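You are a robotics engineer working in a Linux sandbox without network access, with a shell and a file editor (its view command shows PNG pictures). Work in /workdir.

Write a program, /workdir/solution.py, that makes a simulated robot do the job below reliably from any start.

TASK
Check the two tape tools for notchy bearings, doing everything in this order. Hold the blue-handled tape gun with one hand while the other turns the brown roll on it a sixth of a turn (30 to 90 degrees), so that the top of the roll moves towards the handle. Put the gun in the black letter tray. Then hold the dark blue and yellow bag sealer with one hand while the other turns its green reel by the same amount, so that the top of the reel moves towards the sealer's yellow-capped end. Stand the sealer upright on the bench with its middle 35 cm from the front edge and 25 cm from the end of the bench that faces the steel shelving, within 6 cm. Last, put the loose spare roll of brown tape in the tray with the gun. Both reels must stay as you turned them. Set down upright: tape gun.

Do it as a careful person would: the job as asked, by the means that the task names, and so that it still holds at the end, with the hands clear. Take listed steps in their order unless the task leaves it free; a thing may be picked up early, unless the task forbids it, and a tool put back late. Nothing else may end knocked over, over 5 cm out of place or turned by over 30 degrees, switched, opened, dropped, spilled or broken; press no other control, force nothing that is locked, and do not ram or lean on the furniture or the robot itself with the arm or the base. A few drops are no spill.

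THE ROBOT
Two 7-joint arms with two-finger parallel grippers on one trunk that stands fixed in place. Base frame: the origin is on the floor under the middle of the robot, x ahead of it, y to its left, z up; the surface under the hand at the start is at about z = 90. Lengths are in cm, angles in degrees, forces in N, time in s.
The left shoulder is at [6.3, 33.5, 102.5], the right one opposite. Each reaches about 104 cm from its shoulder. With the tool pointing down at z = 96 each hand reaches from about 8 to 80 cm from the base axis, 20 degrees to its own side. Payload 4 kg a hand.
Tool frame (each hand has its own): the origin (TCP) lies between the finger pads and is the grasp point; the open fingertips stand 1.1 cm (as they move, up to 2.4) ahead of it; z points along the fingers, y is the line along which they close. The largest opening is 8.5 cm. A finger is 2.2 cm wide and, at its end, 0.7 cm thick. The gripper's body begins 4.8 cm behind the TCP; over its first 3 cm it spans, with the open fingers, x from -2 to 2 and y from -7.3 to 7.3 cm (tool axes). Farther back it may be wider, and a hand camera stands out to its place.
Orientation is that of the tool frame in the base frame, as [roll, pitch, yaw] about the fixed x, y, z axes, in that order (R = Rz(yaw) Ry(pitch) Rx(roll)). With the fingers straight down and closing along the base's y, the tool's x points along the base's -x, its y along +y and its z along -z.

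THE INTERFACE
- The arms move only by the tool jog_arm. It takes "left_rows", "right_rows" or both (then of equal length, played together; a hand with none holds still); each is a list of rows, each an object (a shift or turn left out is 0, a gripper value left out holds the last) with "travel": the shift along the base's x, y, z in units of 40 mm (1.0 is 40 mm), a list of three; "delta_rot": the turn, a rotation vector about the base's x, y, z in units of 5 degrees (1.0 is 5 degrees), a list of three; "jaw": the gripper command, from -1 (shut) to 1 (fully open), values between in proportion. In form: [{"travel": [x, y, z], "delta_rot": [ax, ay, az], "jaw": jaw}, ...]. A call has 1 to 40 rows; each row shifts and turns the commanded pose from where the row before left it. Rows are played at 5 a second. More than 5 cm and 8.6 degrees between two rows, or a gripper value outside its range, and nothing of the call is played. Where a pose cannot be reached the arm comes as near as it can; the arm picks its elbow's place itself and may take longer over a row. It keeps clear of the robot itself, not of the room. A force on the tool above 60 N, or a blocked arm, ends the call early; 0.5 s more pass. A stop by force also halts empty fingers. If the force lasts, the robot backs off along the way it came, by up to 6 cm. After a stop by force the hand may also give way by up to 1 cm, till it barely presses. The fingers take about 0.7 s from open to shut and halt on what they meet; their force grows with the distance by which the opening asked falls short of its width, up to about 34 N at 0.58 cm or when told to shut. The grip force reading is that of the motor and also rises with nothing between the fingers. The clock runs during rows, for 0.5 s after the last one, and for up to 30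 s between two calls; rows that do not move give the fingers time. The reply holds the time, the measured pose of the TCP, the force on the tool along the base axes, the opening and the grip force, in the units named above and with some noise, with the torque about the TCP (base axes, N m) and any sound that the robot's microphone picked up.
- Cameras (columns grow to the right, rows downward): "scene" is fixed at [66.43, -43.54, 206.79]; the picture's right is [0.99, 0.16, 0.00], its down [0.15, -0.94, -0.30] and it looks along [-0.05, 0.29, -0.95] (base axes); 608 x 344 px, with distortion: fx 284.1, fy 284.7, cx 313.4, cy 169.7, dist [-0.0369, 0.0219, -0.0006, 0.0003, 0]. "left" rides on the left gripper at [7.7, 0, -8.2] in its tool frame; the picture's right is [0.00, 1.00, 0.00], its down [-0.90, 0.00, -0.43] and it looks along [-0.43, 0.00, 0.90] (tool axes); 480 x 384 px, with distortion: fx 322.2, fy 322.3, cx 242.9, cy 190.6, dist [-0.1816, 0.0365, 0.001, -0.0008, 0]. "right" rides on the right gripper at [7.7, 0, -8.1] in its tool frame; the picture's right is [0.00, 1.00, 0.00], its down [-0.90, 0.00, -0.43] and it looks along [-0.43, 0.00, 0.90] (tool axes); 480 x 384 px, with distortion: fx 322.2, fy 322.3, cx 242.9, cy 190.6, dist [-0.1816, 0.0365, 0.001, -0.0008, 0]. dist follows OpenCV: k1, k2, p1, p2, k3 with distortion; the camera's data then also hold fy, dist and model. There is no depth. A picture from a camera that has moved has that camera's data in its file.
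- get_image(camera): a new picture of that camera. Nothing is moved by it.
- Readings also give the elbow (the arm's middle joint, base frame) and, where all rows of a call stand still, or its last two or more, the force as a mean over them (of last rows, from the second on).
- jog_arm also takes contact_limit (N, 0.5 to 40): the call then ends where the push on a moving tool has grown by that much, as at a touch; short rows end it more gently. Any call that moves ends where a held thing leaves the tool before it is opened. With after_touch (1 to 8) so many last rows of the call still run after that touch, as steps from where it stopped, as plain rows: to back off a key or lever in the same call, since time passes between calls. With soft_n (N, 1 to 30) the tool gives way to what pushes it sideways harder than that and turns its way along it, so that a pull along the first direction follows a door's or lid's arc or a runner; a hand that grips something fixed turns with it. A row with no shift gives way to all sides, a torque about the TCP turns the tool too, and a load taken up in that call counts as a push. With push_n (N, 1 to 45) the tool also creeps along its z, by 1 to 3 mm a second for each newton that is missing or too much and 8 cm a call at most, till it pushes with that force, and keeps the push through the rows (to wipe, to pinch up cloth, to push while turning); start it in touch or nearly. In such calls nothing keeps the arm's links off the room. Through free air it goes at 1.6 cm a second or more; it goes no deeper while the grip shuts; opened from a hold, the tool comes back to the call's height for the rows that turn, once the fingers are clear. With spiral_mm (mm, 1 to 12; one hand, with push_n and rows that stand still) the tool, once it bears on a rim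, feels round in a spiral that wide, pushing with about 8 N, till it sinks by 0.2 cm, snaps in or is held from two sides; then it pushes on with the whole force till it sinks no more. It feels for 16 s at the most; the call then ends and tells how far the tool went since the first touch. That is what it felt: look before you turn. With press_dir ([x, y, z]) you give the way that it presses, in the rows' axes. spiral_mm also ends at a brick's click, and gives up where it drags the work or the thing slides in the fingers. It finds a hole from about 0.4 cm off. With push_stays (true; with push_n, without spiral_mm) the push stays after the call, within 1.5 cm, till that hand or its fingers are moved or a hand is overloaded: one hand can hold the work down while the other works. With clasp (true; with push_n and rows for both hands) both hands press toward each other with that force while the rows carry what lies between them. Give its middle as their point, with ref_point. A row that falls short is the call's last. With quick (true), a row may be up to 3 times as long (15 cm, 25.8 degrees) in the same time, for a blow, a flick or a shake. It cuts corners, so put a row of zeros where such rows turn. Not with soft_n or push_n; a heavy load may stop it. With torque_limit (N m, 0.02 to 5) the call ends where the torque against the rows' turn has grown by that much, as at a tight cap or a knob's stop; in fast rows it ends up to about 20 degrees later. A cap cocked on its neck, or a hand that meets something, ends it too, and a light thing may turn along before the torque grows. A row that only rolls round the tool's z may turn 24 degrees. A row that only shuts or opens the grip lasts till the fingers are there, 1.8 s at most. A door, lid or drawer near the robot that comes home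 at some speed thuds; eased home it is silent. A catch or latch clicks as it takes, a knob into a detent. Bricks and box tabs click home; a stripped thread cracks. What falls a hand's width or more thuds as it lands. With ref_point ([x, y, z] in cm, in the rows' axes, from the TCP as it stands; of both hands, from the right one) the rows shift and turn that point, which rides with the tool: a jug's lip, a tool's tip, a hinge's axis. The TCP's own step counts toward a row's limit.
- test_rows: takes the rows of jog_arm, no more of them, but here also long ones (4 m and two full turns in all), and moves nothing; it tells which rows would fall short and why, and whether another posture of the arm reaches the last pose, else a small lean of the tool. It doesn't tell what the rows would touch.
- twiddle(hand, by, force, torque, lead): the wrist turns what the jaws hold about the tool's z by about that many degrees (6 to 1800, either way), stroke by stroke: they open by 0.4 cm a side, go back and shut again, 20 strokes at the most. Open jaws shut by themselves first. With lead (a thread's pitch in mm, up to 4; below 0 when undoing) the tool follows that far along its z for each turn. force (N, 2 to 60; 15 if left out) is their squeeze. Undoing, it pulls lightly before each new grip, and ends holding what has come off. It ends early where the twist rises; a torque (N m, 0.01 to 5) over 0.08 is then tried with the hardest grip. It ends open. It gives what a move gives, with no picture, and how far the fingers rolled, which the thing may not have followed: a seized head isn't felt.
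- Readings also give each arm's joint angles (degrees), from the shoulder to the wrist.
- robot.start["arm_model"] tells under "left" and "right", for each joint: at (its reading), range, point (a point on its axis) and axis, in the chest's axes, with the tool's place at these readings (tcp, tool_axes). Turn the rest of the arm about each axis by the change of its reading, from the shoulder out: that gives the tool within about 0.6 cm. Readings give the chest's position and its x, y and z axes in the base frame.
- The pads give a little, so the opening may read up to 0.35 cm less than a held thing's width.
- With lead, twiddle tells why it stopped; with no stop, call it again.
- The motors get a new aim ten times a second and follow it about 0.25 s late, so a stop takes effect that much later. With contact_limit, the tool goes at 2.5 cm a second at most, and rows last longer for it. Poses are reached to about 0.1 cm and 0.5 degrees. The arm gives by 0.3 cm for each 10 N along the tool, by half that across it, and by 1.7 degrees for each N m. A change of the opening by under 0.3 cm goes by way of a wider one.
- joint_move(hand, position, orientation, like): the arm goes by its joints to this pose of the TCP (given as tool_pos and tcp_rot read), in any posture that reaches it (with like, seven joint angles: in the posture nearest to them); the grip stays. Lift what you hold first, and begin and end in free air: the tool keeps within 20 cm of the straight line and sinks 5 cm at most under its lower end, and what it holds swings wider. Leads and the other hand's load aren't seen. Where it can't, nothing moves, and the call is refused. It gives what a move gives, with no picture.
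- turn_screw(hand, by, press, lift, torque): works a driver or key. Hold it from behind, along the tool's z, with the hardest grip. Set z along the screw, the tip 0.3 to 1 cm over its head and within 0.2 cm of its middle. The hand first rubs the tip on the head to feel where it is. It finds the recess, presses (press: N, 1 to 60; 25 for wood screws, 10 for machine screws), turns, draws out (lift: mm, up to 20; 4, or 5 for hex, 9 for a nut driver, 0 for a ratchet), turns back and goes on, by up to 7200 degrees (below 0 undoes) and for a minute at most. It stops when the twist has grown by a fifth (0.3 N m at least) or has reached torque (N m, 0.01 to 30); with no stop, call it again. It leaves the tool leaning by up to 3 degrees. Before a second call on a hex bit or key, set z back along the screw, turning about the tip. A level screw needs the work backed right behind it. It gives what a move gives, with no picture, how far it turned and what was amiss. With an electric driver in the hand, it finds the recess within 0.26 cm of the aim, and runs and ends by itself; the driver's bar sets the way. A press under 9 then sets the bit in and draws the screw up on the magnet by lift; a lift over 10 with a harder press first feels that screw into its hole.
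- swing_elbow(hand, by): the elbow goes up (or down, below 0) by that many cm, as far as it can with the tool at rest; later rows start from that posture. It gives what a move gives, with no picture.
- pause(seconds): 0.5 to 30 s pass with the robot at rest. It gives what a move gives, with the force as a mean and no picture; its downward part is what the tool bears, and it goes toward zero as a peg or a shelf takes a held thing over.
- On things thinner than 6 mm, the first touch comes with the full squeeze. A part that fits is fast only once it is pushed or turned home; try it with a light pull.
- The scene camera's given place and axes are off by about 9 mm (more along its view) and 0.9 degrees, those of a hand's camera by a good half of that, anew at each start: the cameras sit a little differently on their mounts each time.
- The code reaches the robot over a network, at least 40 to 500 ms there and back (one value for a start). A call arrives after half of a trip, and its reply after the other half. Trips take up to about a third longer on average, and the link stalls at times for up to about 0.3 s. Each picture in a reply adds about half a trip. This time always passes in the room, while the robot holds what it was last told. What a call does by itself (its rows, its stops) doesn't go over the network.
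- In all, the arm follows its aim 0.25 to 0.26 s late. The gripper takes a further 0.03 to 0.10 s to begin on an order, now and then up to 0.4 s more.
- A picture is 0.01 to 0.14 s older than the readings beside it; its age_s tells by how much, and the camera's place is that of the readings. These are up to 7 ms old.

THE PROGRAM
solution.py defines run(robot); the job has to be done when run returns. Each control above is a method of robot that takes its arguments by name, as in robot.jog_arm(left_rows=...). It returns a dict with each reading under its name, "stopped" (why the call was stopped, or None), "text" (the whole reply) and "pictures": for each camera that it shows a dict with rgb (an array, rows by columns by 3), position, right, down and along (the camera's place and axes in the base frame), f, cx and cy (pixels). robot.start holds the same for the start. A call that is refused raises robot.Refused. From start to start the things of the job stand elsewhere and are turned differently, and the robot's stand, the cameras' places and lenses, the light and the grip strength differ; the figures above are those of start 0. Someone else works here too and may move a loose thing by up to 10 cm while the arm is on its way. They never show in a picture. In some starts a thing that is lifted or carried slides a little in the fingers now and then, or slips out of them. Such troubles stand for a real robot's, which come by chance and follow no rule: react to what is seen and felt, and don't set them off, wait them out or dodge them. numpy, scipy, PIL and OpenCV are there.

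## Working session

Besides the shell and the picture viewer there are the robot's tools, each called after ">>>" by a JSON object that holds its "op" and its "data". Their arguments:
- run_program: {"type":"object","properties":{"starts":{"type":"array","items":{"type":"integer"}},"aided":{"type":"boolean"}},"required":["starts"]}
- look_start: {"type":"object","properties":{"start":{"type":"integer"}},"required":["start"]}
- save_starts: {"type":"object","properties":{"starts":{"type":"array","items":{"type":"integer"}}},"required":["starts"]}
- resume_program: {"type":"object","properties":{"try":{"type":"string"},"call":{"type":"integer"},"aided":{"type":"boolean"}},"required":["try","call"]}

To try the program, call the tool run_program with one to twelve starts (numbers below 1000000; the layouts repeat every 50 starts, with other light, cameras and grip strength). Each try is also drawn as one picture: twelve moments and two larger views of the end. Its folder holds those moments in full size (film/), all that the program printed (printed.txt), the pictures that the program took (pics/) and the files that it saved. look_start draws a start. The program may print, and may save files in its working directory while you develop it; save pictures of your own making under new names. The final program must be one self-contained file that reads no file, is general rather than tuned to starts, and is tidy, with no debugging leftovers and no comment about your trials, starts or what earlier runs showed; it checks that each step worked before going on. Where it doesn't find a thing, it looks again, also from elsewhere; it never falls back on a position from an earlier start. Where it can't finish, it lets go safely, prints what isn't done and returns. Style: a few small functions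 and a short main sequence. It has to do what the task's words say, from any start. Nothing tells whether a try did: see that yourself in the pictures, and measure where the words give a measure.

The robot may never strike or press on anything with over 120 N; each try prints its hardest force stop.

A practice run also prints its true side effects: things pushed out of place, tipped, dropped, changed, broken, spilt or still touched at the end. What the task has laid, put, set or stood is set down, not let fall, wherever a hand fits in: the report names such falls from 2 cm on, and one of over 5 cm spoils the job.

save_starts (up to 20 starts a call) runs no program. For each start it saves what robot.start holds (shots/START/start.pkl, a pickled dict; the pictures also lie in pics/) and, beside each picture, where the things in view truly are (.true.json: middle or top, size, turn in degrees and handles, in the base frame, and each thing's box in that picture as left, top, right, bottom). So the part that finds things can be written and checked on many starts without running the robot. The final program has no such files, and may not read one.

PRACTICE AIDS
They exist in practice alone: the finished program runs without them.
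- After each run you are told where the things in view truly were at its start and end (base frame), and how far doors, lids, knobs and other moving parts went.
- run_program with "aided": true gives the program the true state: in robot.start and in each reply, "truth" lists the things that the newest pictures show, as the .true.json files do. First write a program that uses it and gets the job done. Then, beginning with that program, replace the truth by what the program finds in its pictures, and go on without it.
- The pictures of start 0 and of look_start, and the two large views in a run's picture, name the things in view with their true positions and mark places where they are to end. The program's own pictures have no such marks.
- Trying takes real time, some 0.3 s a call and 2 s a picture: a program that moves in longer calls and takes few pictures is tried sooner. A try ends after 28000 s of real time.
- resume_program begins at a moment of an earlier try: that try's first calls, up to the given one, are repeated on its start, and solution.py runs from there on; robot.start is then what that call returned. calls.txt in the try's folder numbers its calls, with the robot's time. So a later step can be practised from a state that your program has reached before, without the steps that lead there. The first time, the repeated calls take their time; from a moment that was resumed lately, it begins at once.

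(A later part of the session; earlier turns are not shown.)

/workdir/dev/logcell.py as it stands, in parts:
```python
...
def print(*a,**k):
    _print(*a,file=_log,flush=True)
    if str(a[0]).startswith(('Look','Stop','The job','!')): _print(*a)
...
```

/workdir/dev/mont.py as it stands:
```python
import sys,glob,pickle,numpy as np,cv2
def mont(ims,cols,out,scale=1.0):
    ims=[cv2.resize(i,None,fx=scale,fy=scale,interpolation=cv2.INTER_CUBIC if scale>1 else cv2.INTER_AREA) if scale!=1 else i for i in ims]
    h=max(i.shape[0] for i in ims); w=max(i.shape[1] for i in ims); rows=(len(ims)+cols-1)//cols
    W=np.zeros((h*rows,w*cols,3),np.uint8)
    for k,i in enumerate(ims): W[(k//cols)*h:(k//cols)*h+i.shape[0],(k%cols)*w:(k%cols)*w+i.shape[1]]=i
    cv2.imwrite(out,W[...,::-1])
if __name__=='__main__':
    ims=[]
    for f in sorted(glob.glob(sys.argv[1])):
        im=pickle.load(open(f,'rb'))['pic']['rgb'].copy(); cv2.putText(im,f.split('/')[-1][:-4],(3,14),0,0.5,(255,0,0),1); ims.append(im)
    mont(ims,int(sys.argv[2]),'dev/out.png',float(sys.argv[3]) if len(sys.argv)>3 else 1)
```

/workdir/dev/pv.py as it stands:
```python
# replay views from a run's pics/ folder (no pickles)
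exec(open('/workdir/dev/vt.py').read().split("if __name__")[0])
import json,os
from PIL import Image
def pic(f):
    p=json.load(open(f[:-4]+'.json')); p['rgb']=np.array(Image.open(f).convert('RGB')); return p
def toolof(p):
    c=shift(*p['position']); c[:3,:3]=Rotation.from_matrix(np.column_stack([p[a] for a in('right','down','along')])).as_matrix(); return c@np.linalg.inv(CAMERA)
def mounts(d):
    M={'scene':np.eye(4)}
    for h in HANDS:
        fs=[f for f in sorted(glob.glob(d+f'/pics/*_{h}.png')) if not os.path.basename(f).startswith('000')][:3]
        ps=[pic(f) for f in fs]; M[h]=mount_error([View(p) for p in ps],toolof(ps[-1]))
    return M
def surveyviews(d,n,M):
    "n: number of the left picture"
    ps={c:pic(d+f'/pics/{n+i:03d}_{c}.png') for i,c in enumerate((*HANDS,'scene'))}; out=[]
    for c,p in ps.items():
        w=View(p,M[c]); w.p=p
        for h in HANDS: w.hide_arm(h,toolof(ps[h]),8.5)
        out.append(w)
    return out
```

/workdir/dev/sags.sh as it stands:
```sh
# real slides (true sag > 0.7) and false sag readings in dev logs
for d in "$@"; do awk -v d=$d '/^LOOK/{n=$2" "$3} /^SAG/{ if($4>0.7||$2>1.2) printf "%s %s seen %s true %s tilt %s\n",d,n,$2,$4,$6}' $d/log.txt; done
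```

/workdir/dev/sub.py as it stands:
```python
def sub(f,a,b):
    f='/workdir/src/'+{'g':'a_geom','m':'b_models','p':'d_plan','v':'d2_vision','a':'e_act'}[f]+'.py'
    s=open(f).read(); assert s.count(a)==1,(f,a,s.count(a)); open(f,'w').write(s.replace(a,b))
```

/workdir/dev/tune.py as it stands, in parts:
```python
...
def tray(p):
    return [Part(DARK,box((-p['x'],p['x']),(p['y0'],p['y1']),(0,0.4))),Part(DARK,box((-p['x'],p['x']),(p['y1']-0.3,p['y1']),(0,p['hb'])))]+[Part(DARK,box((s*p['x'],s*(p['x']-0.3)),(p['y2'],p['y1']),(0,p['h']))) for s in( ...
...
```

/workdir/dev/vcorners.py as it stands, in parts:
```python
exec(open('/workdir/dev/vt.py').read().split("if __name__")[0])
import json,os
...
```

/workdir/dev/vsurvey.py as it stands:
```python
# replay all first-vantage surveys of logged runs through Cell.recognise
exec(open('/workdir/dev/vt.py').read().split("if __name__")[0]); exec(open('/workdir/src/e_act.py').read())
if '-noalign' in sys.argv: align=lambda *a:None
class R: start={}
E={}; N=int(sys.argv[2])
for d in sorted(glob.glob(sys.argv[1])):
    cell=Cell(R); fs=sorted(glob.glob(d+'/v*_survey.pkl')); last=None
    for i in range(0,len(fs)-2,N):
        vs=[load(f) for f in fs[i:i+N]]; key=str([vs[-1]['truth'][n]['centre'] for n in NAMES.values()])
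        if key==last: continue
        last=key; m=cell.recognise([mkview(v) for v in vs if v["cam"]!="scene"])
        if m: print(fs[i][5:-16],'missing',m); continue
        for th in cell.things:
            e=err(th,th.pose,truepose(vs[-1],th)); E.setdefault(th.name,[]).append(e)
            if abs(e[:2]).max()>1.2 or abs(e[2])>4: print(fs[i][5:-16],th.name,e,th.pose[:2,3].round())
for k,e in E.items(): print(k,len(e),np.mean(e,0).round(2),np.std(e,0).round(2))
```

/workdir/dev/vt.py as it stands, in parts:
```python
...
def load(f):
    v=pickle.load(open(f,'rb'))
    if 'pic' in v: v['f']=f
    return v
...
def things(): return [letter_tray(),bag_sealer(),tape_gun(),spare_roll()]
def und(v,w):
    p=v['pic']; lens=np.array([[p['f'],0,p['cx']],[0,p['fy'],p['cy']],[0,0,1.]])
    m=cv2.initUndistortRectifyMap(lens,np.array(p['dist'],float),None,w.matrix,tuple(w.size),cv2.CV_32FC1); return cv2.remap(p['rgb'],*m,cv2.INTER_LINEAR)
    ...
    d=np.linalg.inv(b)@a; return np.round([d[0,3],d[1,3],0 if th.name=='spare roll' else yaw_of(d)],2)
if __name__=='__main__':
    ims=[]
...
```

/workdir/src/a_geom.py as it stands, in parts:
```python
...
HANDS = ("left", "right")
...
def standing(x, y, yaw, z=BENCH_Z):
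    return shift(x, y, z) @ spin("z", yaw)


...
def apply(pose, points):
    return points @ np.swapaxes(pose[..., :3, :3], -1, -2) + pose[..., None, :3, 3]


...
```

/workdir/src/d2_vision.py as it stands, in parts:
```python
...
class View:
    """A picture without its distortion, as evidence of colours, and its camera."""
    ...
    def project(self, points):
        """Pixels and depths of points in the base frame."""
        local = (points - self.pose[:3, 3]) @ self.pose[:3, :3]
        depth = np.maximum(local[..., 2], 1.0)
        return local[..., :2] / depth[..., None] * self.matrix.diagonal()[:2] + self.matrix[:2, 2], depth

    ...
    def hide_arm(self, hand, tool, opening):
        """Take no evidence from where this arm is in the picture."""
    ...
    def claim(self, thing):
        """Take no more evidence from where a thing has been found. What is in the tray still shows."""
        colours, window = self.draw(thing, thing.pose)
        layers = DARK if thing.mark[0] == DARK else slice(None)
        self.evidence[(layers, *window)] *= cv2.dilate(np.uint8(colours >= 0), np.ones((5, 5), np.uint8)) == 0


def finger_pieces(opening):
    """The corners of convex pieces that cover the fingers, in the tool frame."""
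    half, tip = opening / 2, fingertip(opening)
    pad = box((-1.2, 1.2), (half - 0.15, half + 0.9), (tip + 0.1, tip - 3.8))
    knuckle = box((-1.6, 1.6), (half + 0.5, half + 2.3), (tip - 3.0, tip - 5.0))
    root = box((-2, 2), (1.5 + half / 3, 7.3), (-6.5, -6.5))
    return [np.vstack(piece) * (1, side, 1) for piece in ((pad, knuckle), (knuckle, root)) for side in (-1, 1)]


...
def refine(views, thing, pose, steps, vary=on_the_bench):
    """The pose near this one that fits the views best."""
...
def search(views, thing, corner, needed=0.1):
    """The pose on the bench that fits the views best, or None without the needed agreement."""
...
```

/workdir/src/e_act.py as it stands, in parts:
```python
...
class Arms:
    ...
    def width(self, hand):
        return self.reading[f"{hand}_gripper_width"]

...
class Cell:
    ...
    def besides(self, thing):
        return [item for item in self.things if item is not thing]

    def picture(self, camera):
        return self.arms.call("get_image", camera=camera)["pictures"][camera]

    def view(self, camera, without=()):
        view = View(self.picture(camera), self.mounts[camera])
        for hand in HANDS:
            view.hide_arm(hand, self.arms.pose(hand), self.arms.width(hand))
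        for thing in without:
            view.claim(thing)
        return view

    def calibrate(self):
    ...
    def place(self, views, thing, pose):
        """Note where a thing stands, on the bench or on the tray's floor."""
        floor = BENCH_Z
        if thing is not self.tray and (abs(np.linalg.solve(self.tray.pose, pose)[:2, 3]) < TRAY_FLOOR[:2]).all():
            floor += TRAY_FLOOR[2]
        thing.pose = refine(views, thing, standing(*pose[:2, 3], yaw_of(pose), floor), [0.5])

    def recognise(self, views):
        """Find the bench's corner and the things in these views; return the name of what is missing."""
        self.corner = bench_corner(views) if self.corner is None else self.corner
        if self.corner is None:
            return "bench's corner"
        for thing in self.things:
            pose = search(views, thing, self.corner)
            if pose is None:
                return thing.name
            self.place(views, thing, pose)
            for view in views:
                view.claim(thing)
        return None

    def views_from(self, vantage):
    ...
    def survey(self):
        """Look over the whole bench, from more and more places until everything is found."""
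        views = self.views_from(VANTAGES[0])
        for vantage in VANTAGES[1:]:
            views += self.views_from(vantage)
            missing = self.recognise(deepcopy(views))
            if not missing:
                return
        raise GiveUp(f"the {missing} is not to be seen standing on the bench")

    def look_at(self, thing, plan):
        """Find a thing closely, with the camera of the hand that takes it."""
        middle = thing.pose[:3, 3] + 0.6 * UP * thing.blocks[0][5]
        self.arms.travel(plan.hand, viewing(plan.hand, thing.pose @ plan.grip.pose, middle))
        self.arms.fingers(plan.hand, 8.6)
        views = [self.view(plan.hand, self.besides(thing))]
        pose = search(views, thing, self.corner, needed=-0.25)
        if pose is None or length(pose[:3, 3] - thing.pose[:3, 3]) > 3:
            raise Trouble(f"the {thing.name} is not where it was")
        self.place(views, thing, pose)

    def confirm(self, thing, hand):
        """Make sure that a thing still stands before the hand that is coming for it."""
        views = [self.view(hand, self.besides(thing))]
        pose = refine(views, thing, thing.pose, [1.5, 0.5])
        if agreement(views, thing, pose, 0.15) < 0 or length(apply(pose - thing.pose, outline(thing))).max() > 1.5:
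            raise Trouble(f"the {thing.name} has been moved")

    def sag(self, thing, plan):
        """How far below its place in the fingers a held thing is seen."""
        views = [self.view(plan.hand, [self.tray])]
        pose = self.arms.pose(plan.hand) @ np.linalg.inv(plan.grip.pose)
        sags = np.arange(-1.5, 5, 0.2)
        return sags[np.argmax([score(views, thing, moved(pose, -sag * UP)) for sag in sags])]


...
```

>>> {"op": "run_program", "data": {"starts": [122,121,120,109,119,107,147,78,79,80,81,82], "aided": true}}

```text
start 122: the program ran to its end; ended at 508 s after 324 calls; force stops 0; side effects: none; picture: runs/018_start122/film.png
truly, at the start (base frame, cm): tape gun middle [60.3, -18.3, 97.5], turned 0.0 degrees; tape gun reel middle [60.0, -10.0, 100.2], turned to 0.0 degrees (shut 0.0, open 360.0); card tray top [88.7, 1.7, 90.4], turned 1.0 degrees; bag neck sealer middle [62.4, 29.5, 97.7], turned -114.0 degrees; sealer tape reel middle [70.7, 25.8, 99.5], turned to -0.0 degrees (shut 0.0, open 360.0); packing bench end top [83.5, -33.5, 90.0], turned -90.0 degrees; parcel tape roll middle [47.2, -12.6, 92.4], turned 72.0 degrees; returns card tray middle [88.7, 1.7, 93.2], turned 1.0 degrees
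truly, at the end (base frame, cm): tape gun middle [87.9, -2.1, 97.9], turned -39.0 degrees; tape gun reel middle [92.9, 4.6, 100.6], turned to 60.6 degrees (shut 0.0, open 360.0); bag neck sealer middle [75.1, -30.1, 97.7], turned 120.0 degrees; sealer tape reel middle [67.2, -34.6, 99.5], turned to 60.3 degrees (shut 0.0, open 360.0); packing bench end top [83.5, -33.5, 90.0], turned -90.0 degrees; parcel tape roll middle [85.3, 11.4, 92.8], turned 74.0 degrees; returns card tray middle [88.7, 1.7, 93.2], turned 1.0 degrees
truly, parts that move: tape gun reel turns from 0 (shut) to 360 (open) degrees: 0 at the start, -0.3 to 60.6 on the way, 60.6 at the end; sealer tape reel turns from 0 (shut) to 360 (open) degrees: -0 at the start, -0.7 to 61.3 on the way, 60.3 at the end; tape gun roller turns from 0 (shut) to 360 (open) degrees: -0 at the start, -1.1 to 36.3 on the way, 5.5 at the end; sealer tape arm turns from 0 (shut) to 20 (open) degrees: -0 at the start, -0 to -0 on the way, -0 at the end
Looking again, since the bag sealer has been moved.
The job is done.

start 121: the program ran to its end; ended at 526 s after 334 calls; force stops 0; side effects: none; picture: runs/018_start121/film.png
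truly, at the start (base frame, cm): tape gun middle [61.1, -9.7, 97.5], turned 20.0 degrees; tape gun reel middle [57.9, -2.0, 100.2], turned to 0.0 degrees (shut 0.0, open 360.0); card tray top [87.0, 7.0, 90.4], turned -90.0 degrees; bag neck sealer middle [76.8, 33.1, 97.7], turned 146.0 degrees; sealer tape reel middle [71.7, 25.5, 99.5], turned to -0.0 degrees (shut 0.0, open 360.0); packing bench end top [83.5, -28.5, 90.0], turned -90.0 degrees; parcel tape roll middle [46.0, 15.8, 92.4], turned -169.0 degrees; returns card tray middle [87.0, 7.0, 93.2], turned -90.0 degrees; tape gun roller middle [59.1, -4.1, 91.7], turned to -0.0 degrees (shut 0.0, open 360.0)
truly, at the end (base frame, cm): tape gun middle [87.4, 3.1, 97.9], turned -70.0 degrees; tape gun reel middle [95.1, 6.2, 100.6], turned to 59.1 degrees (shut 0.0, open 360.0); card tray top [87.0, 7.0, 90.4], turned -90.0 degrees; bag neck sealer middle [75.1, -24.7, 97.7], turned 120.0 degrees; sealer tape reel middle [67.2, -29.3, 99.5], turned to 58.4 degrees (shut 0.0, open 360.0); packing bench end top [83.5, -28.5, 90.0], turned -90.0 degrees; parcel tape roll middle [79.3, 10.6, 92.8], turned 139.0 degrees; returns card tray middle [87.0, 7.0, 93.2], turned -90.0 degrees
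truly, parts that move: tape gun reel turns from 0 (shut) to 360 (open) degrees: 0 at the start, -0.2 to 59.1 on the way, 59.1 at the end; sealer tape reel turns from 0 (shut) to 360 (open) degrees: -0 at the start, -0.6 to 64.3 on the way, 58.4 at the end; tape gun roller turns from 0 (shut) to 360 (open) degrees: -0 at the start, -7.1 to -0 on the way, -7.1 at the end; sealer tape arm turns from 0 (shut) to 20 (open) degrees: -0 at the start, -0 to -0 on the way, -0 at the end
The job is done.

start 120: the program ran to its end; ended at 617 s after 344 calls; force stops 0; side effects: none; picture: runs/018_start120/film.png
truly, at the start (base frame, cm): tape gun middle [55.3, -23.3, 97.5], turned 0.0 degrees; tape gun reel middle [55.0, -15.0, 100.2], turned to 0.0 degrees (shut 0.0, open 360.0); card tray top [82.0, -3.0, 90.4], turned -90.0 degrees; bag neck sealer middle [44.1, 29.2, 97.7], turned 127.0 degrees; sealer tape reel middle [36.8, 23.7, 99.5], turned to -0.0 degrees (shut 0.0, open 360.0); packing bench end top [78.5, -38.5, 90.0], turned -90.0 degrees; parcel tape roll middle [57.1, -4.4, 92.4], turned -97.0 degrees; returns card tray middle [82.0, -3.0, 93.2], turned -90.0 degrees; tape gun roller middle [55.3, -17.4, 91.7], turned to -0.0 degrees (shut 0.0, open 360.0)
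truly, at the end (base frame, cm): tape gun middle [82.4, -7.1, 97.9], turned -71.0 degrees; tape gun reel middle [90.2, -4.0, 100.6], turned to 61.6 degrees (shut 0.0, open 360.0); card tray top [82.0, -3.0, 90.4], turned -90.0 degrees; bag neck sealer middle [70.1, -35.7, 97.7], turned 120.0 degrees; sealer tape reel middle [62.2, -40.3, 99.5], turned to 60.3 degrees (shut 0.0, open 360.0); packing bench end top [78.5, -38.5, 90.0], turned -90.0 degrees; parcel tape roll middle [74.5, 0.2, 92.8], turned -52.0 degrees; returns card tray middle [82.0, -3.0, 93.2], turned -90.0 degrees
truly, parts that move: tape gun reel turns from 0 (shut) to 360 (open) degrees: 0 at the start, -0.2 to 61.6 on the way, 61.6 at the end; sealer tape reel turns from 0 (shut) to 360 (open) degrees: -0 at the start, -0 to 63.7 on the way, 60.3 at the end; tape gun roller turns from 0 (shut) to 360 (open) degrees: -0 at the start, -7.1 to 23.3 on the way, -7 at the end; sealer tape arm turns from 0 (shut) to 20 (open) degrees: -0 at the start, -0 to -0 on the way, -0 at the end
Looking again, since the spare roll has been moved.
Looking again, since the left hand did not arrive: stopped in row 1 (left hand): the held thing left the tool; the commanded pose is now the measured one.
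Looking again, since the spare roll has slid down in the fingers.
The job is done.

start 109: the program ran to its end; ended at 483 s after 311 calls; force stops 0; side effects: none; picture: runs/018_start109/film.png
truly, at the start (base frame, cm): tape gun middle [57.9, -20.6, 97.5], turned 30.0 degrees; tape gun reel middle [53.4, -13.6, 100.2], turned to 0.0 degrees (shut 0.0, open 360.0); card tray top [87.0, 2.0, 90.4], turned -90.0 degrees; bag neck sealer middle [62.9, 20.4, 97.7], turned -180.0 degrees; sealer tape reel middle [62.9, 11.3, 99.5], turned to -0.0 degrees (shut 0.0, open 360.0); packing bench end top [83.5, -33.5, 90.0], turned -90.0 degrees; parcel tape roll middle [47.6, 0.3, 92.4], turned 111.0 degrees; returns card tray middle [87.0, 2.0, 93.2], turned -90.0 degrees; sealer tape arm middle [62.8, 25.5, 97.2], turned to -0.0 degrees (shut 0.0, open 20.0); tape gun roller middle [55.0, -15.5, 91.7], turned to -0.0 degrees (shut 0.0, open 360.0)
truly, at the end (base frame, cm): tape gun middle [87.7, 6.0, 97.9], turned -110.0 degrees; tape gun reel middle [95.6, 3.4, 100.6], turned to 62.4 degrees (shut 0.0, open 360.0); card tray top [87.0, 2.0, 90.4], turned -90.0 degrees; bag neck sealer middle [75.1, -30.0, 97.7], turned 150.0 degrees; sealer tape reel middle [70.5, -37.9, 99.5], turned to 61.3 degrees (shut 0.0, open 360.0); packing bench end top [83.5, -33.5, 90.0], turned -90.0 degrees; parcel tape roll middle [79.4, -1.3, 92.8], turned 149.0 degrees; returns card tray middle [87.0, 2.0, 93.2], turned -90.0 degrees
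truly, parts that move: tape gun reel turns from 0 (shut) to 360 (open) degrees: 0 at the start, -0.1 to 62.4 on the way, 62.4 at the end; sealer tape reel turns from 0 (shut) to 360 (open) degrees: -0 at the start, -1.7 to 62.9 on the way, 61.3 at the end; sealer tape arm turns from 0 (shut) to 20 (open) degrees: -0 at the start, -0 to -0 on the way, -0 at the end; tape gun roller turns from 0 (shut) to 360 (open) degrees: -0 at the start, -9 to 27.8 on the way, -7.5 at the end
The job is done.

start 119: the program ran to its end; ended at 549 s after 328 calls; force stops 0; side effects: none; picture: runs/018_start119/film.png
truly, at the start (base frame, cm): tape gun middle [67.0, -27.4, 97.5], turned 41.0 degrees; tape gun reel middle [61.3, -21.3, 100.2], turned to 0.0 degrees (shut 0.0, open 360.0); card tray top [82.3, 8.3, 90.4], turned -5.0 degrees; bag neck sealer middle [54.8, 22.4, 97.7], turned 107.0 degrees; sealer tape reel middle [46.1, 19.7, 99.5], turned to -0.0 degrees (shut 0.0, open 360.0); packing bench end top [83.5, -28.5, 90.0], turned -90.0 degrees; parcel tape roll middle [47.5, -1.4, 92.4], turned 62.0 degrees; returns card tray middle [82.3, 8.3, 93.2], turned -5.0 degrees; sealer tape arm middle [59.7, 23.9, 97.2], turned to -0.0 degrees (shut 0.0, open 20.0)
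truly, at the end (base frame, cm): tape gun middle [77.2, 6.1, 97.9], turned -166.0 degrees; tape gun reel middle [79.5, -1.8, 100.6], turned to 62.1 degrees (shut 0.0, open 360.0); card tray top [82.3, 8.3, 90.4], turned -5.0 degrees; bag neck sealer middle [75.0, -25.3, 97.7], turned 90.0 degrees; sealer tape reel middle [65.9, -25.3, 99.5], turned to 61.2 degrees (shut 0.0, open 360.0); packing bench end top [83.5, -28.5, 90.0], turned -90.0 degrees; parcel tape roll middle [84.1, 14.5, 92.8], turned 59.0 degrees; returns card tray middle [82.3, 8.3, 93.2], turned -5.0 degrees
truly, parts that move: tape gun reel turns from 0 (shut) to 360 (open) degrees: 0 at the start, -0.1 to 62.1 on the way, 62.1 at the end; sealer tape reel turns from 0 (shut) to 360 (open) degrees: -0 at the start, -0.8 to 63.8 on the way, 61.2 at the end; sealer tape arm turns from 0 (shut) to 20 (open) degrees: -0 at the start, -0 to -0 on the way, -0 at the end; tape gun roller turns from 0 (shut) to 360 (open) degrees: -0 at the start, -4.6 to 24.2 on the way, -4.6 at the end
The job is done.

start 107: the program ran to its end; ended at 653 s after 396 calls; force stops 0; side effects: none; picture: runs/018_start107/film.png
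truly, at the start (base frame, cm): tape gun middle [67.9, -31.8, 97.5], turned -44.0 degrees; tape gun reel middle [73.4, -25.6, 100.2], turned to 0.0 degrees (shut 0.0, open 360.0); card tray top [92.0, -3.0, 90.4], turned -90.0 degrees; bag neck sealer middle [64.4, 18.7, 97.7], turned 170.0 degrees; sealer tape reel middle [62.9, 9.7, 99.5], turned to -0.0 degrees (shut 0.0, open 360.0); packing bench end top [88.5, -38.5, 90.0], turned -90.0 degrees; parcel tape roll middle [62.6, -3.2, 92.4], turned 47.0 degrees; returns card tray middle [92.0, -3.0, 93.2], turned -90.0 degrees; sealer tape arm middle [65.3, 23.7, 97.2], turned to -0.0 degrees (shut 0.0, open 20.0)
truly, at the end (base frame, cm): tape gun middle [92.4, -7.9, 97.9], turned -80.0 degrees; tape gun reel middle [100.6, -6.2, 100.6], turned to 59.8 degrees (shut 0.0, open 360.0); card tray top [92.0, -3.0, 90.4], turned -90.0 degrees; bag neck sealer middle [80.0, -35.1, 97.7], turned 104.0 degrees; sealer tape reel middle [71.2, -37.3, 99.5], turned to 57.3 degrees (shut 0.0, open 360.0); packing bench end top [88.5, -38.5, 90.0], turned -90.0 degrees; parcel tape roll middle [86.2, 0.7, 92.8], turned 11.0 degrees; returns card tray middle [92.0, -3.0, 93.2], turned -90.0 degrees
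truly, parts that move: tape gun reel turns from 0 (shut) to 360 (open) degrees: 0 at the start, -0.1 to 59.8 on the way, 59.8 at the end; sealer tape reel turns from 0 (shut) to 360 (open) degrees: -0 at the start, -0.7 to 61.9 on the way, 57.3 at the end; sealer tape arm turns from 0 (shut) to 20 (open) degrees: -0 at the start, -0 to -0 on the way, -0 at the end; tape gun roller turns from 0 (shut) to 360 (open) degrees: -2.3 at the start, -7.5 to 8.2 on the way, -3.3 at the end
Looking again, since the bag sealer has been moved.
The job is done.

start 147: the program ran to its end; ended at 750 s after 432 calls; force stops 0; side effects: none; picture: runs/018_start147/film.png
truly, at the start (base frame, cm): tape gun middle [76.6, -26.3, 97.5], turned 41.0 degrees; tape gun reel middle [70.9, -20.3, 100.2], turned to 0.0 degrees (shut 0.0, open 360.0); card tray top [87.5, 20.2, 90.4], turned 178.0 degrees; bag neck sealer middle [65.6, 2.7, 97.7], turned 175.0 degrees; sealer tape reel middle [64.9, -6.3, 99.5], turned to -0.0 degrees (shut 0.0, open 360.0); packing bench end top [88.5, -33.5, 90.0], turned -90.0 degrees; parcel tape roll middle [52.7, 26.5, 92.4], turned -1.0 degrees; returns card tray middle [87.5, 20.2, 93.2], turned 178.0 degrees; sealer tape arm middle [66.0, 7.8, 97.2], turned to -0.0 degrees (shut 0.0, open 20.0)
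truly, at the end (base frame, cm): tape gun middle [86.8, 18.3, 97.9], turned -142.0 degrees; tape gun reel middle [92.2, 12.0, 100.6], turned to 62.3 degrees (shut 0.0, open 360.0); bag neck sealer middle [80.3, -30.5, 97.7], turned 121.0 degrees; sealer tape reel middle [72.4, -35.1, 99.5], turned to 59.3 degrees (shut 0.0, open 360.0); parcel tape roll middle [91.7, 28.4, 92.8], turned -39.0 degrees; returns card tray middle [87.5, 20.2, 93.2], turned 178.0 degrees
truly, parts that move: tape gun reel turns from 0 (shut) to 360 (open) degrees: 0 at the start, 0 to 62.3 on the way, 62.3 at the end; sealer tape reel turns from 0 (shut) to 360 (open) degrees: -0 at the start, -3.3 to 59.3 on the way, 59.3 at the end; sealer tape arm turns from 0 (shut) to 20 (open) degrees: -0 at the start, -0 to -0 on the way, -0 at the end; tape gun roller turns from 0 (shut) to 360 (open) degrees: -0 at the start, -5 to 22.3 on the way, -3.6 at the end; spray bottle trigger turns from 0 (shut) to 20 (open) degrees: -0 at the start, -0 to -0 on the way, -0 at the end
Looking again, since the spare roll has been moved.
The job is done.

start 78: the program ran to its end; ended at 569 s after 306 calls; force stops 0; side effects: none; picture: runs/018_start78/film.png
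truly, at the start (base frame, cm): tape gun middle [84.0, -31.0, 97.5], turned -64.0 degrees; tape gun reel middle [91.3, -27.2, 100.2], turned to 0.0 degrees (shut 0.0, open 360.0); card tray top [87.0, 2.0, 90.4], turned -90.0 degrees; bag neck sealer middle [63.4, 7.7, 97.7], turned 174.0 degrees; sealer tape reel middle [62.5, -1.3, 99.5], turned to -0.0 degrees (shut 0.0, open 360.0); parcel tape roll middle [45.2, -17.5, 92.4], turned 110.0 degrees; returns card tray middle [87.0, 2.0, 93.2], turned -90.0 degrees; sealer tape arm middle [63.9, 12.8, 97.2], turned to -0.0 degrees (shut 0.0, open 20.0)
truly, at the end (base frame, cm): tape gun middle [86.8, 5.2, 97.9], turned -111.0 degrees; tape gun reel middle [94.7, 2.5, 100.6], turned to 61.7 degrees (shut 0.0, open 360.0); card tray top [87.0, 2.0, 90.4], turned -90.0 degrees; bag neck sealer middle [74.9, -30.5, 97.7], turned 135.0 degrees; sealer tape reel middle [68.4, -36.8, 99.5], turned to 61.6 degrees (shut 0.0, open 360.0); packing bench end top [83.5, -33.5, 90.0], turned -90.0 degrees; parcel tape roll middle [79.1, -2.0, 92.8], turned 145.0 degrees; returns card tray middle [87.0, 2.0, 93.2], turned -90.0 degrees
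truly, parts that move: tape gun reel turns from 0 (shut) to 360 (open) degrees: 0 at the start, -0.6 to 61.7 on the way, 61.7 at the end; sealer tape reel turns from 0 (shut) to 360 (open) degrees: -0 at the start, -1 to 63.4 on the way, 61.6 at the end; sealer tape arm turns from 0 (shut) to 20 (open) degrees: -0 at the start, -0 to -0 on the way, -0 at the end; tape gun roller turns from 0 (shut) to 360 (open) degrees: -1.9 at the start, -3.3 to 21.9 on the way, 3.4 at the end
! error 41 survey letter tray [0.3, -4.2, 0.0, -1.4]
! error 48 survey letter tray [0.3, -4.3, 0.0, -1.5]
The job is done.

start 79: the program ran to its end; ended at 462 s after 307 calls; force stops 0; side effects: none; picture: runs/018_start79/film.png
truly, at the start (base frame, cm): tape gun middle [57.5, -25.5, 97.5], turned -43.0 degrees; tape gun reel middle [62.9, -19.2, 100.2], turned to 0.0 degrees (shut 0.0, open 360.0); card tray top [87.0, -3.0, 90.4], turned -90.0 degrees; bag neck sealer middle [60.0, 26.5, 97.7], turned -120.0 degrees; sealer tape reel middle [67.9, 22.0, 99.5], turned to -0.0 degrees (shut 0.0, open 360.0); packing bench end top [83.5, -38.5, 90.0], turned -90.0 degrees; parcel tape roll middle [53.8, -2.2, 92.4], turned 93.0 degrees; returns card tray middle [87.0, -3.0, 93.2], turned -90.0 degrees; tape gun roller middle [61.6, -21.2, 91.7], turned to -0.0 degrees (shut 0.0, open 360.0)
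truly, at the end (base frame, cm): tape gun middle [87.5, -6.6, 97.9], turned -71.0 degrees; tape gun reel middle [95.3, -3.5, 100.6], turned to 68.0 degrees (shut 0.0, open 360.0); card tray top [87.0, -3.0, 90.4], turned -90.0 degrees; bag neck sealer middle [75.1, -34.8, 97.7], turned 134.0 degrees; sealer tape reel middle [68.6, -41.2, 99.5], turned to 59.3 degrees (shut 0.0, open 360.0); packing bench end top [83.5, -38.5, 90.0], turned -90.0 degrees; parcel tape roll middle [79.3, 0.8, 92.8], turned 107.0 degrees; returns card tray middle [87.0, -3.0, 93.2], turned -90.0 degrees
truly, parts that move: tape gun reel turns from 0 (shut) to 360 (open) degrees: 0 at the start, -0.2 to 68 on the way, 68 at the end; sealer tape reel turns from 0 (shut) to 360 (open) degrees: -0 at the start, -0.9 to 61.5 on the way, 59.3 at the end; tape gun roller turns from 0 (shut) to 360 (open) degrees: -0 at the start, -0 to 2.7 on the way, 2.7 at the end; sealer tape arm turns from 0 (shut) to 20 (open) degrees: -0 at the start, -0 to -0 on the way, -0 at the end
The job is done.

start 80: the program ran to its end; ended at 589 s after 388 calls; force stops 0; side effects: none; picture: runs/018_start80/film.png
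truly, at the start (base frame, cm): tape gun middle [56.0, -18.9, 97.5], turned 33.0 degrees; tape gun reel middle [51.2, -12.1, 100.2], turned to 0.0 degrees (shut 0.0, open 360.0); card tray top [87.0, 2.0, 90.4], turned -90.0 degrees; bag neck sealer middle [48.3, 27.9, 97.7], turned -143.0 degrees; sealer tape reel middle [53.8, 20.7, 99.5], turned to -0.0 degrees (shut 0.0, open 360.0); packing bench end top [83.5, -33.5, 90.0], turned -90.0 degrees; parcel tape roll middle [61.0, 3.2, 92.4], turned -30.0 degrees; returns card tray middle [87.0, 2.0, 93.2], turned -90.0 degrees; sealer tape arm middle [45.2, 32.0, 97.2], turned to -0.0 degrees (shut 0.0, open 20.0); tape gun roller middle [52.8, -13.9, 91.7], turned to -0.0 degrees (shut 0.0, open 360.0)
truly, at the end (base frame, cm): tape gun middle [87.7, 6.0, 97.9], turned -111.0 degrees; tape gun reel middle [95.6, 3.3, 100.6], turned to 61.3 degrees (shut 0.0, open 360.0); card tray top [87.0, 2.0, 90.4], turned -90.0 degrees; bag neck sealer middle [75.0, -29.7, 97.7], turned 135.0 degrees; sealer tape reel middle [68.6, -36.1, 99.5], turned to 59.6 degrees (shut 0.0, open 360.0); packing bench end top [83.5, -33.5, 90.0], turned -90.0 degrees; parcel tape roll middle [79.5, -1.1, 92.8], turned -20.0 degrees; returns card tray middle [87.0, 2.0, 93.2], turned -90.0 degrees
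truly, parts that move: tape gun reel turns from 0 (shut) to 360 (open) degrees: 0 at the start, -0.1 to 61.3 on the way, 61.3 at the end; sealer tape reel turns from 0 (shut) to 360 (open) degrees: -0 at the start, -2.6 to 60.1 on the way, 59.6 at the end; sealer tape arm turns from 0 (shut) to 20 (open) degrees: -0 at the start, -0 to -0 on the way, -0 at the end; tape gun roller turns from 0 (shut) to 360 (open) degrees: -0 at the start, -0 to 30.7 on the way, 5.9 at the end; spray bottle trigger turns from 0 (shut) to 20 (open) degrees: -0 at the start, -0 to -0 on the way, -0 at the end
Looking again, since the bag sealer has slid down in the fingers.
Looking again, since the bag sealer has been moved.
The job is done.

start 81: the program ran to its end; ended at 413 s after 271 calls; force stops 0; side effects: none; picture: runs/018_start81/film.png
truly, at the start (base frame, cm): tape gun middle [54.5, -31.0, 97.5], turned -40.0 degrees; tape gun reel middle [59.6, -24.4, 100.2], turned to 0.0 degrees (shut 0.0, open 360.0); card tray top [81.1, -4.7, 90.4], turned 0.0 degrees; bag neck sealer middle [60.0, 18.6, 97.7], turned 180.0 degrees; sealer tape reel middle [60.0, 9.5, 99.5], turned to -0.0 degrees (shut 0.0, open 360.0); packing bench end top [83.5, -38.5, 90.0], turned -90.0 degrees; parcel tape roll middle [47.1, -2.1, 92.4], turned -142.0 degrees; returns card tray middle [81.1, -4.7, 93.2], turned 0.0 degrees; tape gun roller middle [58.3, -26.5, 91.7], turned to -0.0 degrees (shut 0.0, open 360.0)
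truly, at the end (base frame, cm): tape gun middle [80.5, -2.6, 97.9], turned -40.0 degrees; tape gun reel middle [85.6, 3.9, 100.6], turned to 63.5 degrees (shut 0.0, open 360.0); bag neck sealer middle [75.1, -34.6, 97.7], turned 105.0 degrees; sealer tape reel middle [66.3, -36.9, 99.5], turned to 59.5 degrees (shut 0.0, open 360.0); parcel tape roll middle [83.8, -12.9, 92.8], turned -139.0 degrees; returns card tray middle [81.1, -4.7, 93.2], turned 0.0 degrees
truly, parts that move: tape gun reel turns from 0 (shut) to 360 (open) degrees: 0 at the start, -0.4 to 63.5 on the way, 63.5 at the end; sealer tape reel turns from 0 (shut) to 360 (open) degrees: -0 at the start, -1.5 to 60.4 on the way, 59.5 at the end; tape gun roller turns from 0 (shut) to 360 (open) degrees: -0 at the start, -7.4 to -0 on the way, -7.4 at the end; sealer tape arm turns from 0 (shut) to 20 (open) degrees: -0 at the start, -0 to -0 on the way, -0 at the end; spray bottle trigger turns from 0 (shut) to 20 (open) degrees: -0 at the start, -0 to -0 on the way, -0 at the end
The job is done.

start 82: the program ran to its end; ended at 493 s after 272 calls; force stops 0; side effects: none; picture: runs/018_start82/film.png
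truly, at the start (base frame, cm): tape gun middle [60.7, -30.6, 97.5], turned -33.0 degrees; tape gun reel middle [64.9, -23.4, 100.2], turned to 0.0 degrees (shut 0.0, open 360.0); card tray top [82.0, -3.0, 90.4], turned -90.0 degrees; bag neck sealer middle [51.4, 15.8, 97.7], turned 127.0 degrees; sealer tape reel middle [44.2, 10.3, 99.5], turned to -0.0 degrees (shut 0.0, open 360.0); packing bench end top [78.5, -38.5, 90.0], turned -90.0 degrees; parcel tape roll middle [44.0, -4.6, 92.4], turned 127.0 degrees; returns card tray middle [82.0, -3.0, 93.2], turned -90.0 degrees; tape gun roller middle [63.9, -25.6, 91.7], turned to -0.0 degrees (shut 0.0, open 360.0)
truly, at the end (base frame, cm): tape gun middle [84.3, -4.6, 97.9], turned -51.0 degrees; tape gun reel middle [90.5, 1.0, 100.6], turned to 62.6 degrees (shut 0.0, open 360.0); bag neck sealer middle [70.0, -35.8, 97.7], turned 120.0 degrees; sealer tape reel middle [62.1, -40.3, 99.5], turned to 60.7 degrees (shut 0.0, open 360.0); packing bench end top [78.5, -38.5, 90.0], turned -90.0 degrees; parcel tape roll middle [74.4, 0.3, 92.8], turned 126.0 degrees; returns card tray middle [82.0, -3.0, 93.2], turned -90.0 degrees
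truly, parts that move: tape gun reel turns from 0 (shut) to 360 (open) degrees: 0 at the start, -0.4 to 62.6 on the way, 62.6 at the end; sealer tape reel turns from 0 (shut) to 360 (open) degrees: -0 at the start, -0.1 to 63.3 on the way, 60.7 at the end; tape gun roller turns from 0 (shut) to 360 (open) degrees: -0 at the start, -0 to -0 on the way, -0 at the end; sealer tape arm turns from 0 (shut) to 20 (open) degrees: -0 at the start, -0 to -0 on the way, -0 at the end
The job is done.
```

```bash
cd /workdir; grep -E "^(ERR survey letter|LOOK)" runs/018_start78/log.txt | cut -c1-100; grep -B12 -A3 "left the tool;" runs/018_start120/log.txt | grep -v -E "get *$|^ERR surv" | cut -c1-170; sh dev/sags.sh runs/018*; python dev/vt.py 4 0.6 'runs/018_start78/v03[89]*' 'runs/018_start78/v04[01]*'
```

```text
ERR survey letter tray [0.5, -0.3, 0.0, 0.1]
LOOK tape gun Carry right 5.1 5.65 [ 59.9 -20.3  90. ]
ERR survey letter tray [0.5, -0.2, 0.0, 0.3]
LOOK tape gun Turn left 1.5 5.65 
ERR survey letter tray [0.5, -0.2, 0.0, 0.1]
LOOK tape gun Carry left 7.3 5.65 [86.8  5.2 90.4]
ERR survey letter tray [0.3, -4.2, 0.0, -1.4]
LOOK bag sealer Turn left 0.9 2.1 
ERR survey letter tray [0.3, -4.3, 0.0, -1.5]
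LOOK bag sealer Carry right 4.1 2.1 [ 74.8 -30.4  90. ]
ERR survey letter tray [0.5, 0.0, 0.0, 0.1]
LOOK spare roll Carry right 6.1 1.9 [79.1 -2.2 90.4]
ERR survey letter tray [0.5, -0.0, 0.0, 0.1]
#260 468.5 jog l [47.8, -12.9, 96.4] F [-0.4, -0.3, -1.5] w 1.99  >>parcel t [51.7, -11.0, 94.9] y-98.0 t0
SAG 0.1 true 0.1 tilt 0
#262 470.3 pau l [47.8, -12.9, 96.4] F [0.8, -0.4, -1.6] w 1.99 
#263 472.6 jog l [53.3, -10.7, 103.1] F [-0.2, 1.5, -1.9] w 1.99  >>parcel t [57.0, -8.3, 101.6] y-91.0 t1
SAG 0.1 true -0.0 tilt 1
#265 474.4 pau l [53.3, -10.7, 103.2] F [-0.7, 0.1, -1.6] w 1.99 
#266 476.0 jog l [60.7, -7.8, 103.1] F [-0.3, 0.3, 0.5] w 1.79  >>parcel t [63.4, -5.1, 93.3] y-81.0 t11
SAG 4.9 true 9.4 tilt 11
#268 477.7 pau l [60.7, -7.8, 103.2] F [-0.4, 0.2, -0.7] w 0.0 
#269 478.7 jog l [60.7, -7.8, 103.2] F [-0.3, 0.3, 0.9] w 0.0 STOP  the held thing left the tool; the commanded pose is now the
#270 480.1 jog l [60.8, -7.8, 107.6] F [0.0, 0.3, -0.1] w 0.0 
#271 481.2 jog l [59.7, -6.7, 110.7] F [0.1, 0.2, 1.5] w 0.0 
Looking again, since the left hand did not arrive: stopped in row 1 (left hand): the held thing left the tool; the commanded pose is now the measured one.
#272 482.5 jog l [58.9, -6.1, 117.9] F [0.3, 0.1, -0.6] w 0.0 
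#273 485.6 joi l [47.0, 23.0, 132.0] F [-0.1, 0.4, -0.3] w 0.0 
#274 487.4 jog l [47.0, 23.0, 132.0] F [-0.1, -0.1, 0.5] w 8.53 
runs/018_start119 bag sealer seen 1.5 true 0.3 tilt 0
runs/018_start119 bag sealer seen 2.5 true 1.3 tilt 2
runs/018_start119 bag sealer seen 0.5 true 1.3 tilt 2
runs/018_start119 bag sealer seen 0.5 true 1.3 tilt 2
runs/018_start120 bag sealer seen 0.7 true 1.1 tilt 2
runs/018_start120 bag sealer seen 0.7 true 1.0 tilt 2
runs/018_start120 bag sealer seen 0.5 true 1.1 tilt 2
runs/018_start120 bag sealer seen 0.7 true 1.1 tilt 2
runs/018_start120 bag sealer seen 0.7 true 1.1 tilt 2
runs/018_start120 spare roll seen 4.9 true 9.4 tilt 11
runs/018_start120 spare roll seen 0.5 true 1.3 tilt 3
runs/018_start121 bag sealer seen 2.1 true 0.0 tilt 0
runs/018_start122 bag sealer seen 1.3 true 0.1 tilt 1
runs/018_start80 bag sealer seen 1.7 true 0.0 tilt 0
runs/018_start81 bag sealer seen 0.3 true 0.9 tilt 2
runs/018_start81 bag sealer seen 0.1 true 0.9 tilt 2
runs/018_start81 bag sealer seen 0.1 true 0.9 tilt 2
```

View /workdir/dev/out.png

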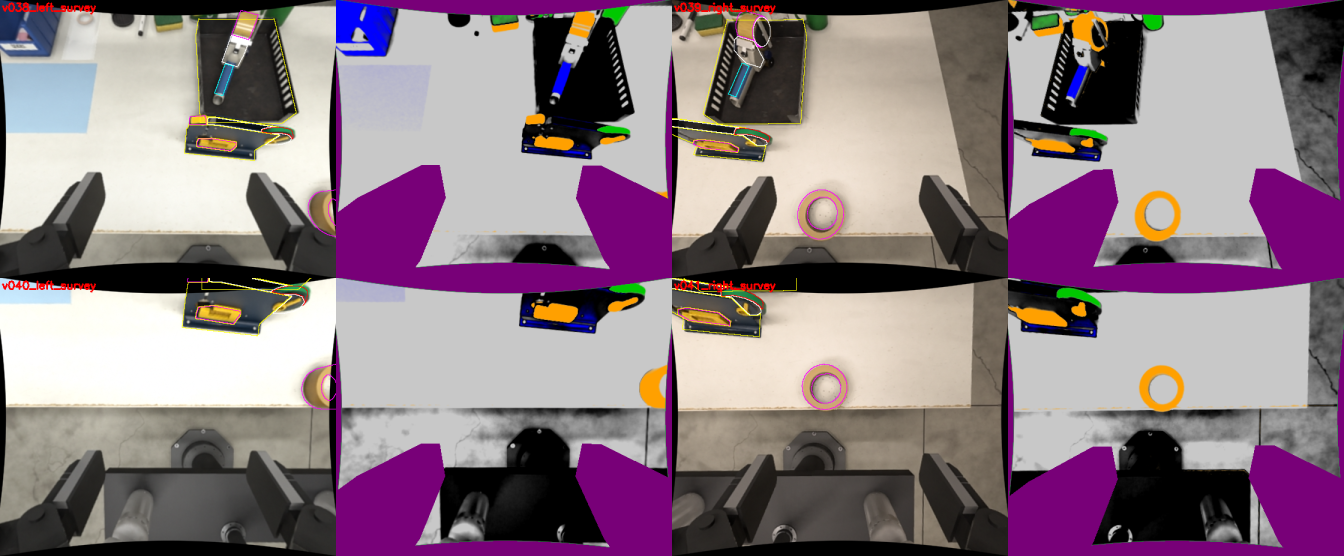

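```bash
cd /workdir; python - <<'E'
exec(open('/workdir/dev/sub.py').read())
sub('v','''def finger_pieces(opening):''','''def without(things, views):
    """Copies of the views that take no evidence from where these things are."""
    views = deepcopy(views)
    for view, thing in product(views, things):
        view.claim(thing)
    return views


def finger_pieces(opening):''')
sub('a','''    def view(self, camera, without=()):
        view = View(self.picture(camera), self.mounts[camera])
        for hand in HANDS:
            view.hide_arm(hand, self.arms.pose(hand), self.arms.width(hand))
        for thing in without:
            view.claim(thing)
        return view
''','''    def view(self, camera):
        view = View(self.picture(camera), self.mounts[camera])
        for hand in HANDS:
            view.hide_arm(hand, self.arms.pose(hand), self.arms.width(hand))
        return view
''')
sub('a','''        for thing in self.things:
            pose = search(views, thing, self.corner)
            if pose is None:
                return thing.name
            self.place(views, thing, pose)
            for view in views:
                view.claim(thing)
        return None
''','''        for found, thing in enumerate(self.things):
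            rest = without(self.things[:found], views)
            pose = search(rest, thing, self.corner)
            if pose is None:
                return thing.name
            self.place(rest, thing, pose)
        self.tray.pose = refine(without(self.besides(self.tray), views), self.tray, self.tray.pose, [2.5, 0.5])
        return None
''')
sub('a','self.recognise(deepcopy(views))','self.recognise(views)')
sub('a','views = [self.view(plan.hand, self.besides(thing))]','views = without(self.besides(thing), [self.view(plan.hand)])')
sub('a','views = [self.view(hand, self.besides(thing))]','views = without(self.besides(thing), [self.view(hand)])')
sub('a','views = [self.view(plan.hand, [self.tray])]','views = without([self.tray], [self.view(plan.hand)])')
E
export OMP_NUM_THREADS=1; (timeout 570 python dev/vsurvey.py 'runs/018_start1*' 4 > /tmp/s1.txt 2>&1 &); timeout 570 python dev/vsurvey.py 'runs/018_start[78]*' 4 > /tmp/s2.txt 2>&1; sleep 60; cat /tmp/s1.txt; echo; cat /tmp/s2.txt
python - <<'E'
import glob,re
for f in sorted(glob.glob('/workdir/runs/01[568]*/log.txt')):
    L=open(f).read().split('\n')
    for i,l in enumerate(L):
        if 'has been moved' in l:
            j=max(k for k in range(i) if L[k].startswith('LOOK')); seq=[]
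            for x in L[j+1:i]:
                m=re.match(r'#\d+ ([\d.]+) (\w+)',x)
                if m: seq.append(m[2][0]+('*' if re.search('>>(bag|parc|tape gun \[)',x) else '')+('!' if 'STOP' in x else ''))
            print(f[14:-8],L[j][5:22],' '.join(seq))
E
```

```text
letter tray 60 [-0.02  0.23 -0.01] [0.32 0.3  0.49]
bag sealer 60 [-0.26 -0.03 -0.27] [0.18 0.17 0.45]
tape gun 60 [0.13 0.1  0.01] [0.22 0.27 0.85]
spare roll 60 [0.16 0.02 0.  ] [0.17 0.24 0.  ]

letter tray 35 [ 0.08  0.29 -0.29] [0.33 0.28 0.31]
bag sealer 35 [-0.17 -0.01 -0.46] [0.16 0.18 0.53]
tape gun 35 [0.05 0.07 0.08] [0.28 0.27 0.68]
spare roll 35 [-0.04  0.19  0.  ] [0.18 0.24 0.  ]
015_start56 bag sealer Turn l j j g j* j g j j j
015_start57 spare roll Carry  j j g j j g j* g j j j
015_start59 bag sealer Turn l j j g j* j* g j j j
016_start60 bag sealer Turn l j j g j* j g j j j
016_start61 bag sealer Carry  j j g j j g j g j j j
016_start61 bag sealer Carry  j j g j j g j g j j j
016_start61 bag sealer Turn l j j g j* j g j j j
016_start62 bag sealer Carry  j j g j* j* g j j j
016_start64 bag sealer Carry  j j g j* j* g j j j
016_start66 bag sealer Carry  j g j* j* g j j j
016_start67 bag sealer Carry  j j g j* j* g j j j
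016_start69 bag sealer Turn l j g j* j* g j j j
018_start107 bag sealer Carry  j j g j* j* g j j j
018_start120 spare roll Carry  j j g j j g j* g j j j
018_start122 bag sealer Carry  j g j* j* g j j j
018_start147 spare roll Carry  j j g j j g j* g j j j
018_start80 bag sealer Carry  j j g j* j g j j j<stdin>:9: SyntaxWarning: invalid escape sequence '\['
```

```bash
cd /workdir; awk '{printf "%s:%s%s ", $1, substr($4,1,3), (NR%10==0? "@"$2:"")}' runs/017_start97/calls.txt | sed 's/[0-9]*://g; s/jog/j/g; s/joi/J/g; s/get/g/g; s/pau/p/g' | fold -w 200; cat > /tmp/d5.py <<'E'
exec(open('/workdir/dev/pv.py').read())
for f in sorted(glob.glob('runs/017_start97/pics/*_left.png'))[8:]:
    t=toolof(pic(f)); print(f[-12:-9],t[:3,3].round().astype(int),end='; ')
E
python /tmp/d5.py
```

```text
j J g J g J g J g J@24.0 g J g g g g J J j g@37.7 j j g j g j j J j j@57.7 j p j p j p j p j p@73.5 j p j p j p j p j p@86.2 j p j p j p j j j j@99.7 J j j j j J j J g g@118.3 g J J j g j j g j g@163.
4 j j g j j j j j j j@180.7 j j j j j J j J g g@199.3 g J J j g j g j g j@220.6 j g j g p j g p j j@232.5 j j j j j J J g g g@248.8 J J j g j g j g j j@271.8 g j g p j g p j g p@282.8 j g p j g p j j 
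j j@299.1 j j J J g g g J J j@325.6 g j j g j g j j J j@340.2 j j p j p j p j p j@358.0 p j p j p j p j p j@369.7 p j p j p j p j p j@381.9 p j j j j J j j j j@398.7 J j J g g g J J j g@425.5 j j g j 
g j j g j g@438.0 p j g p j g p j g p@449.1 j g p j j j j j j J@468.9 j J g g g J J j g j@487.9 j g j g j j g j g p@502.7 j g p j g p j g p j@516.2 g p j j j j j j J j@536.5 J g g g 133 [ 59 -32 109]; 135 [ 67 -37 101]; 139 [ 67 -37  97]; 141 [ 67 -37  99]; 144 [ 74 -30  97]; 157 [ 47  23 132]; 163 [ 68 -14 112]; 165 [ 72 -17 109]; 168 [ 79 -23 101]; 171 [ 79 -23  96]; 173 [ 80 -23  99]; 176 [ 81 -15 106]; 180 [ 83  -6 106]; 183 [ 85   3 106]; 186 [ 86   9 106]; 197 [ 47  23 132]; 203 [ 62   9 116]; 207 [ 64   5 109]; 209 [ 66   4 106]; 261 [ 47  23 132]; 302 [ 47  23 132]; 308 [ 48  29 110]; 311 [ 51  33 109]; 313 [55 31 99]; 316 [55 30 94]; 319 [55 30 96]; 322 [60 39 96]; 325 [67 47 96]; 328 [ 73  47 102]; 331 [ 81  41 101]; 343 [ 47  23 132]; 
```

```bash
cd /workdir; cat > /tmp/d6.py <<'E'
exec(open('/workdir/dev/vt.py').read().split("if __name__")[0])
ims=[]
for d in ('018_start147','018_start80','018_start120','016_start65'):
    v=load(sorted(glob.glob(f'runs/{d}/v*_left_calib.pkl'))[0]); w=View(v['pic']); im=und(v,w); b=v['truth']['packing bench end']['top']; c=standing(b[0]-43.5,b[1]-21.5,0)
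    for a in range(20,71,10):
        for l in range(60,131,10):
            u=np.int32(w.project(apply(c,np.array([[a,l,0.]])))[0][0]); cv2.circle(im,tuple(map(int,u)),2,(255,0,0),-1)
            if a in(50,30) and l%20==0: cv2.putText(im,f'{a},{l}',tuple(map(int,u)),0,0.4,(255,0,0),1)
    ims.append(im[:330])
mont(ims,2,'/workdir/dev/out.png',1.0)
E
python /tmp/d6.py
```

```text
(no output)
```

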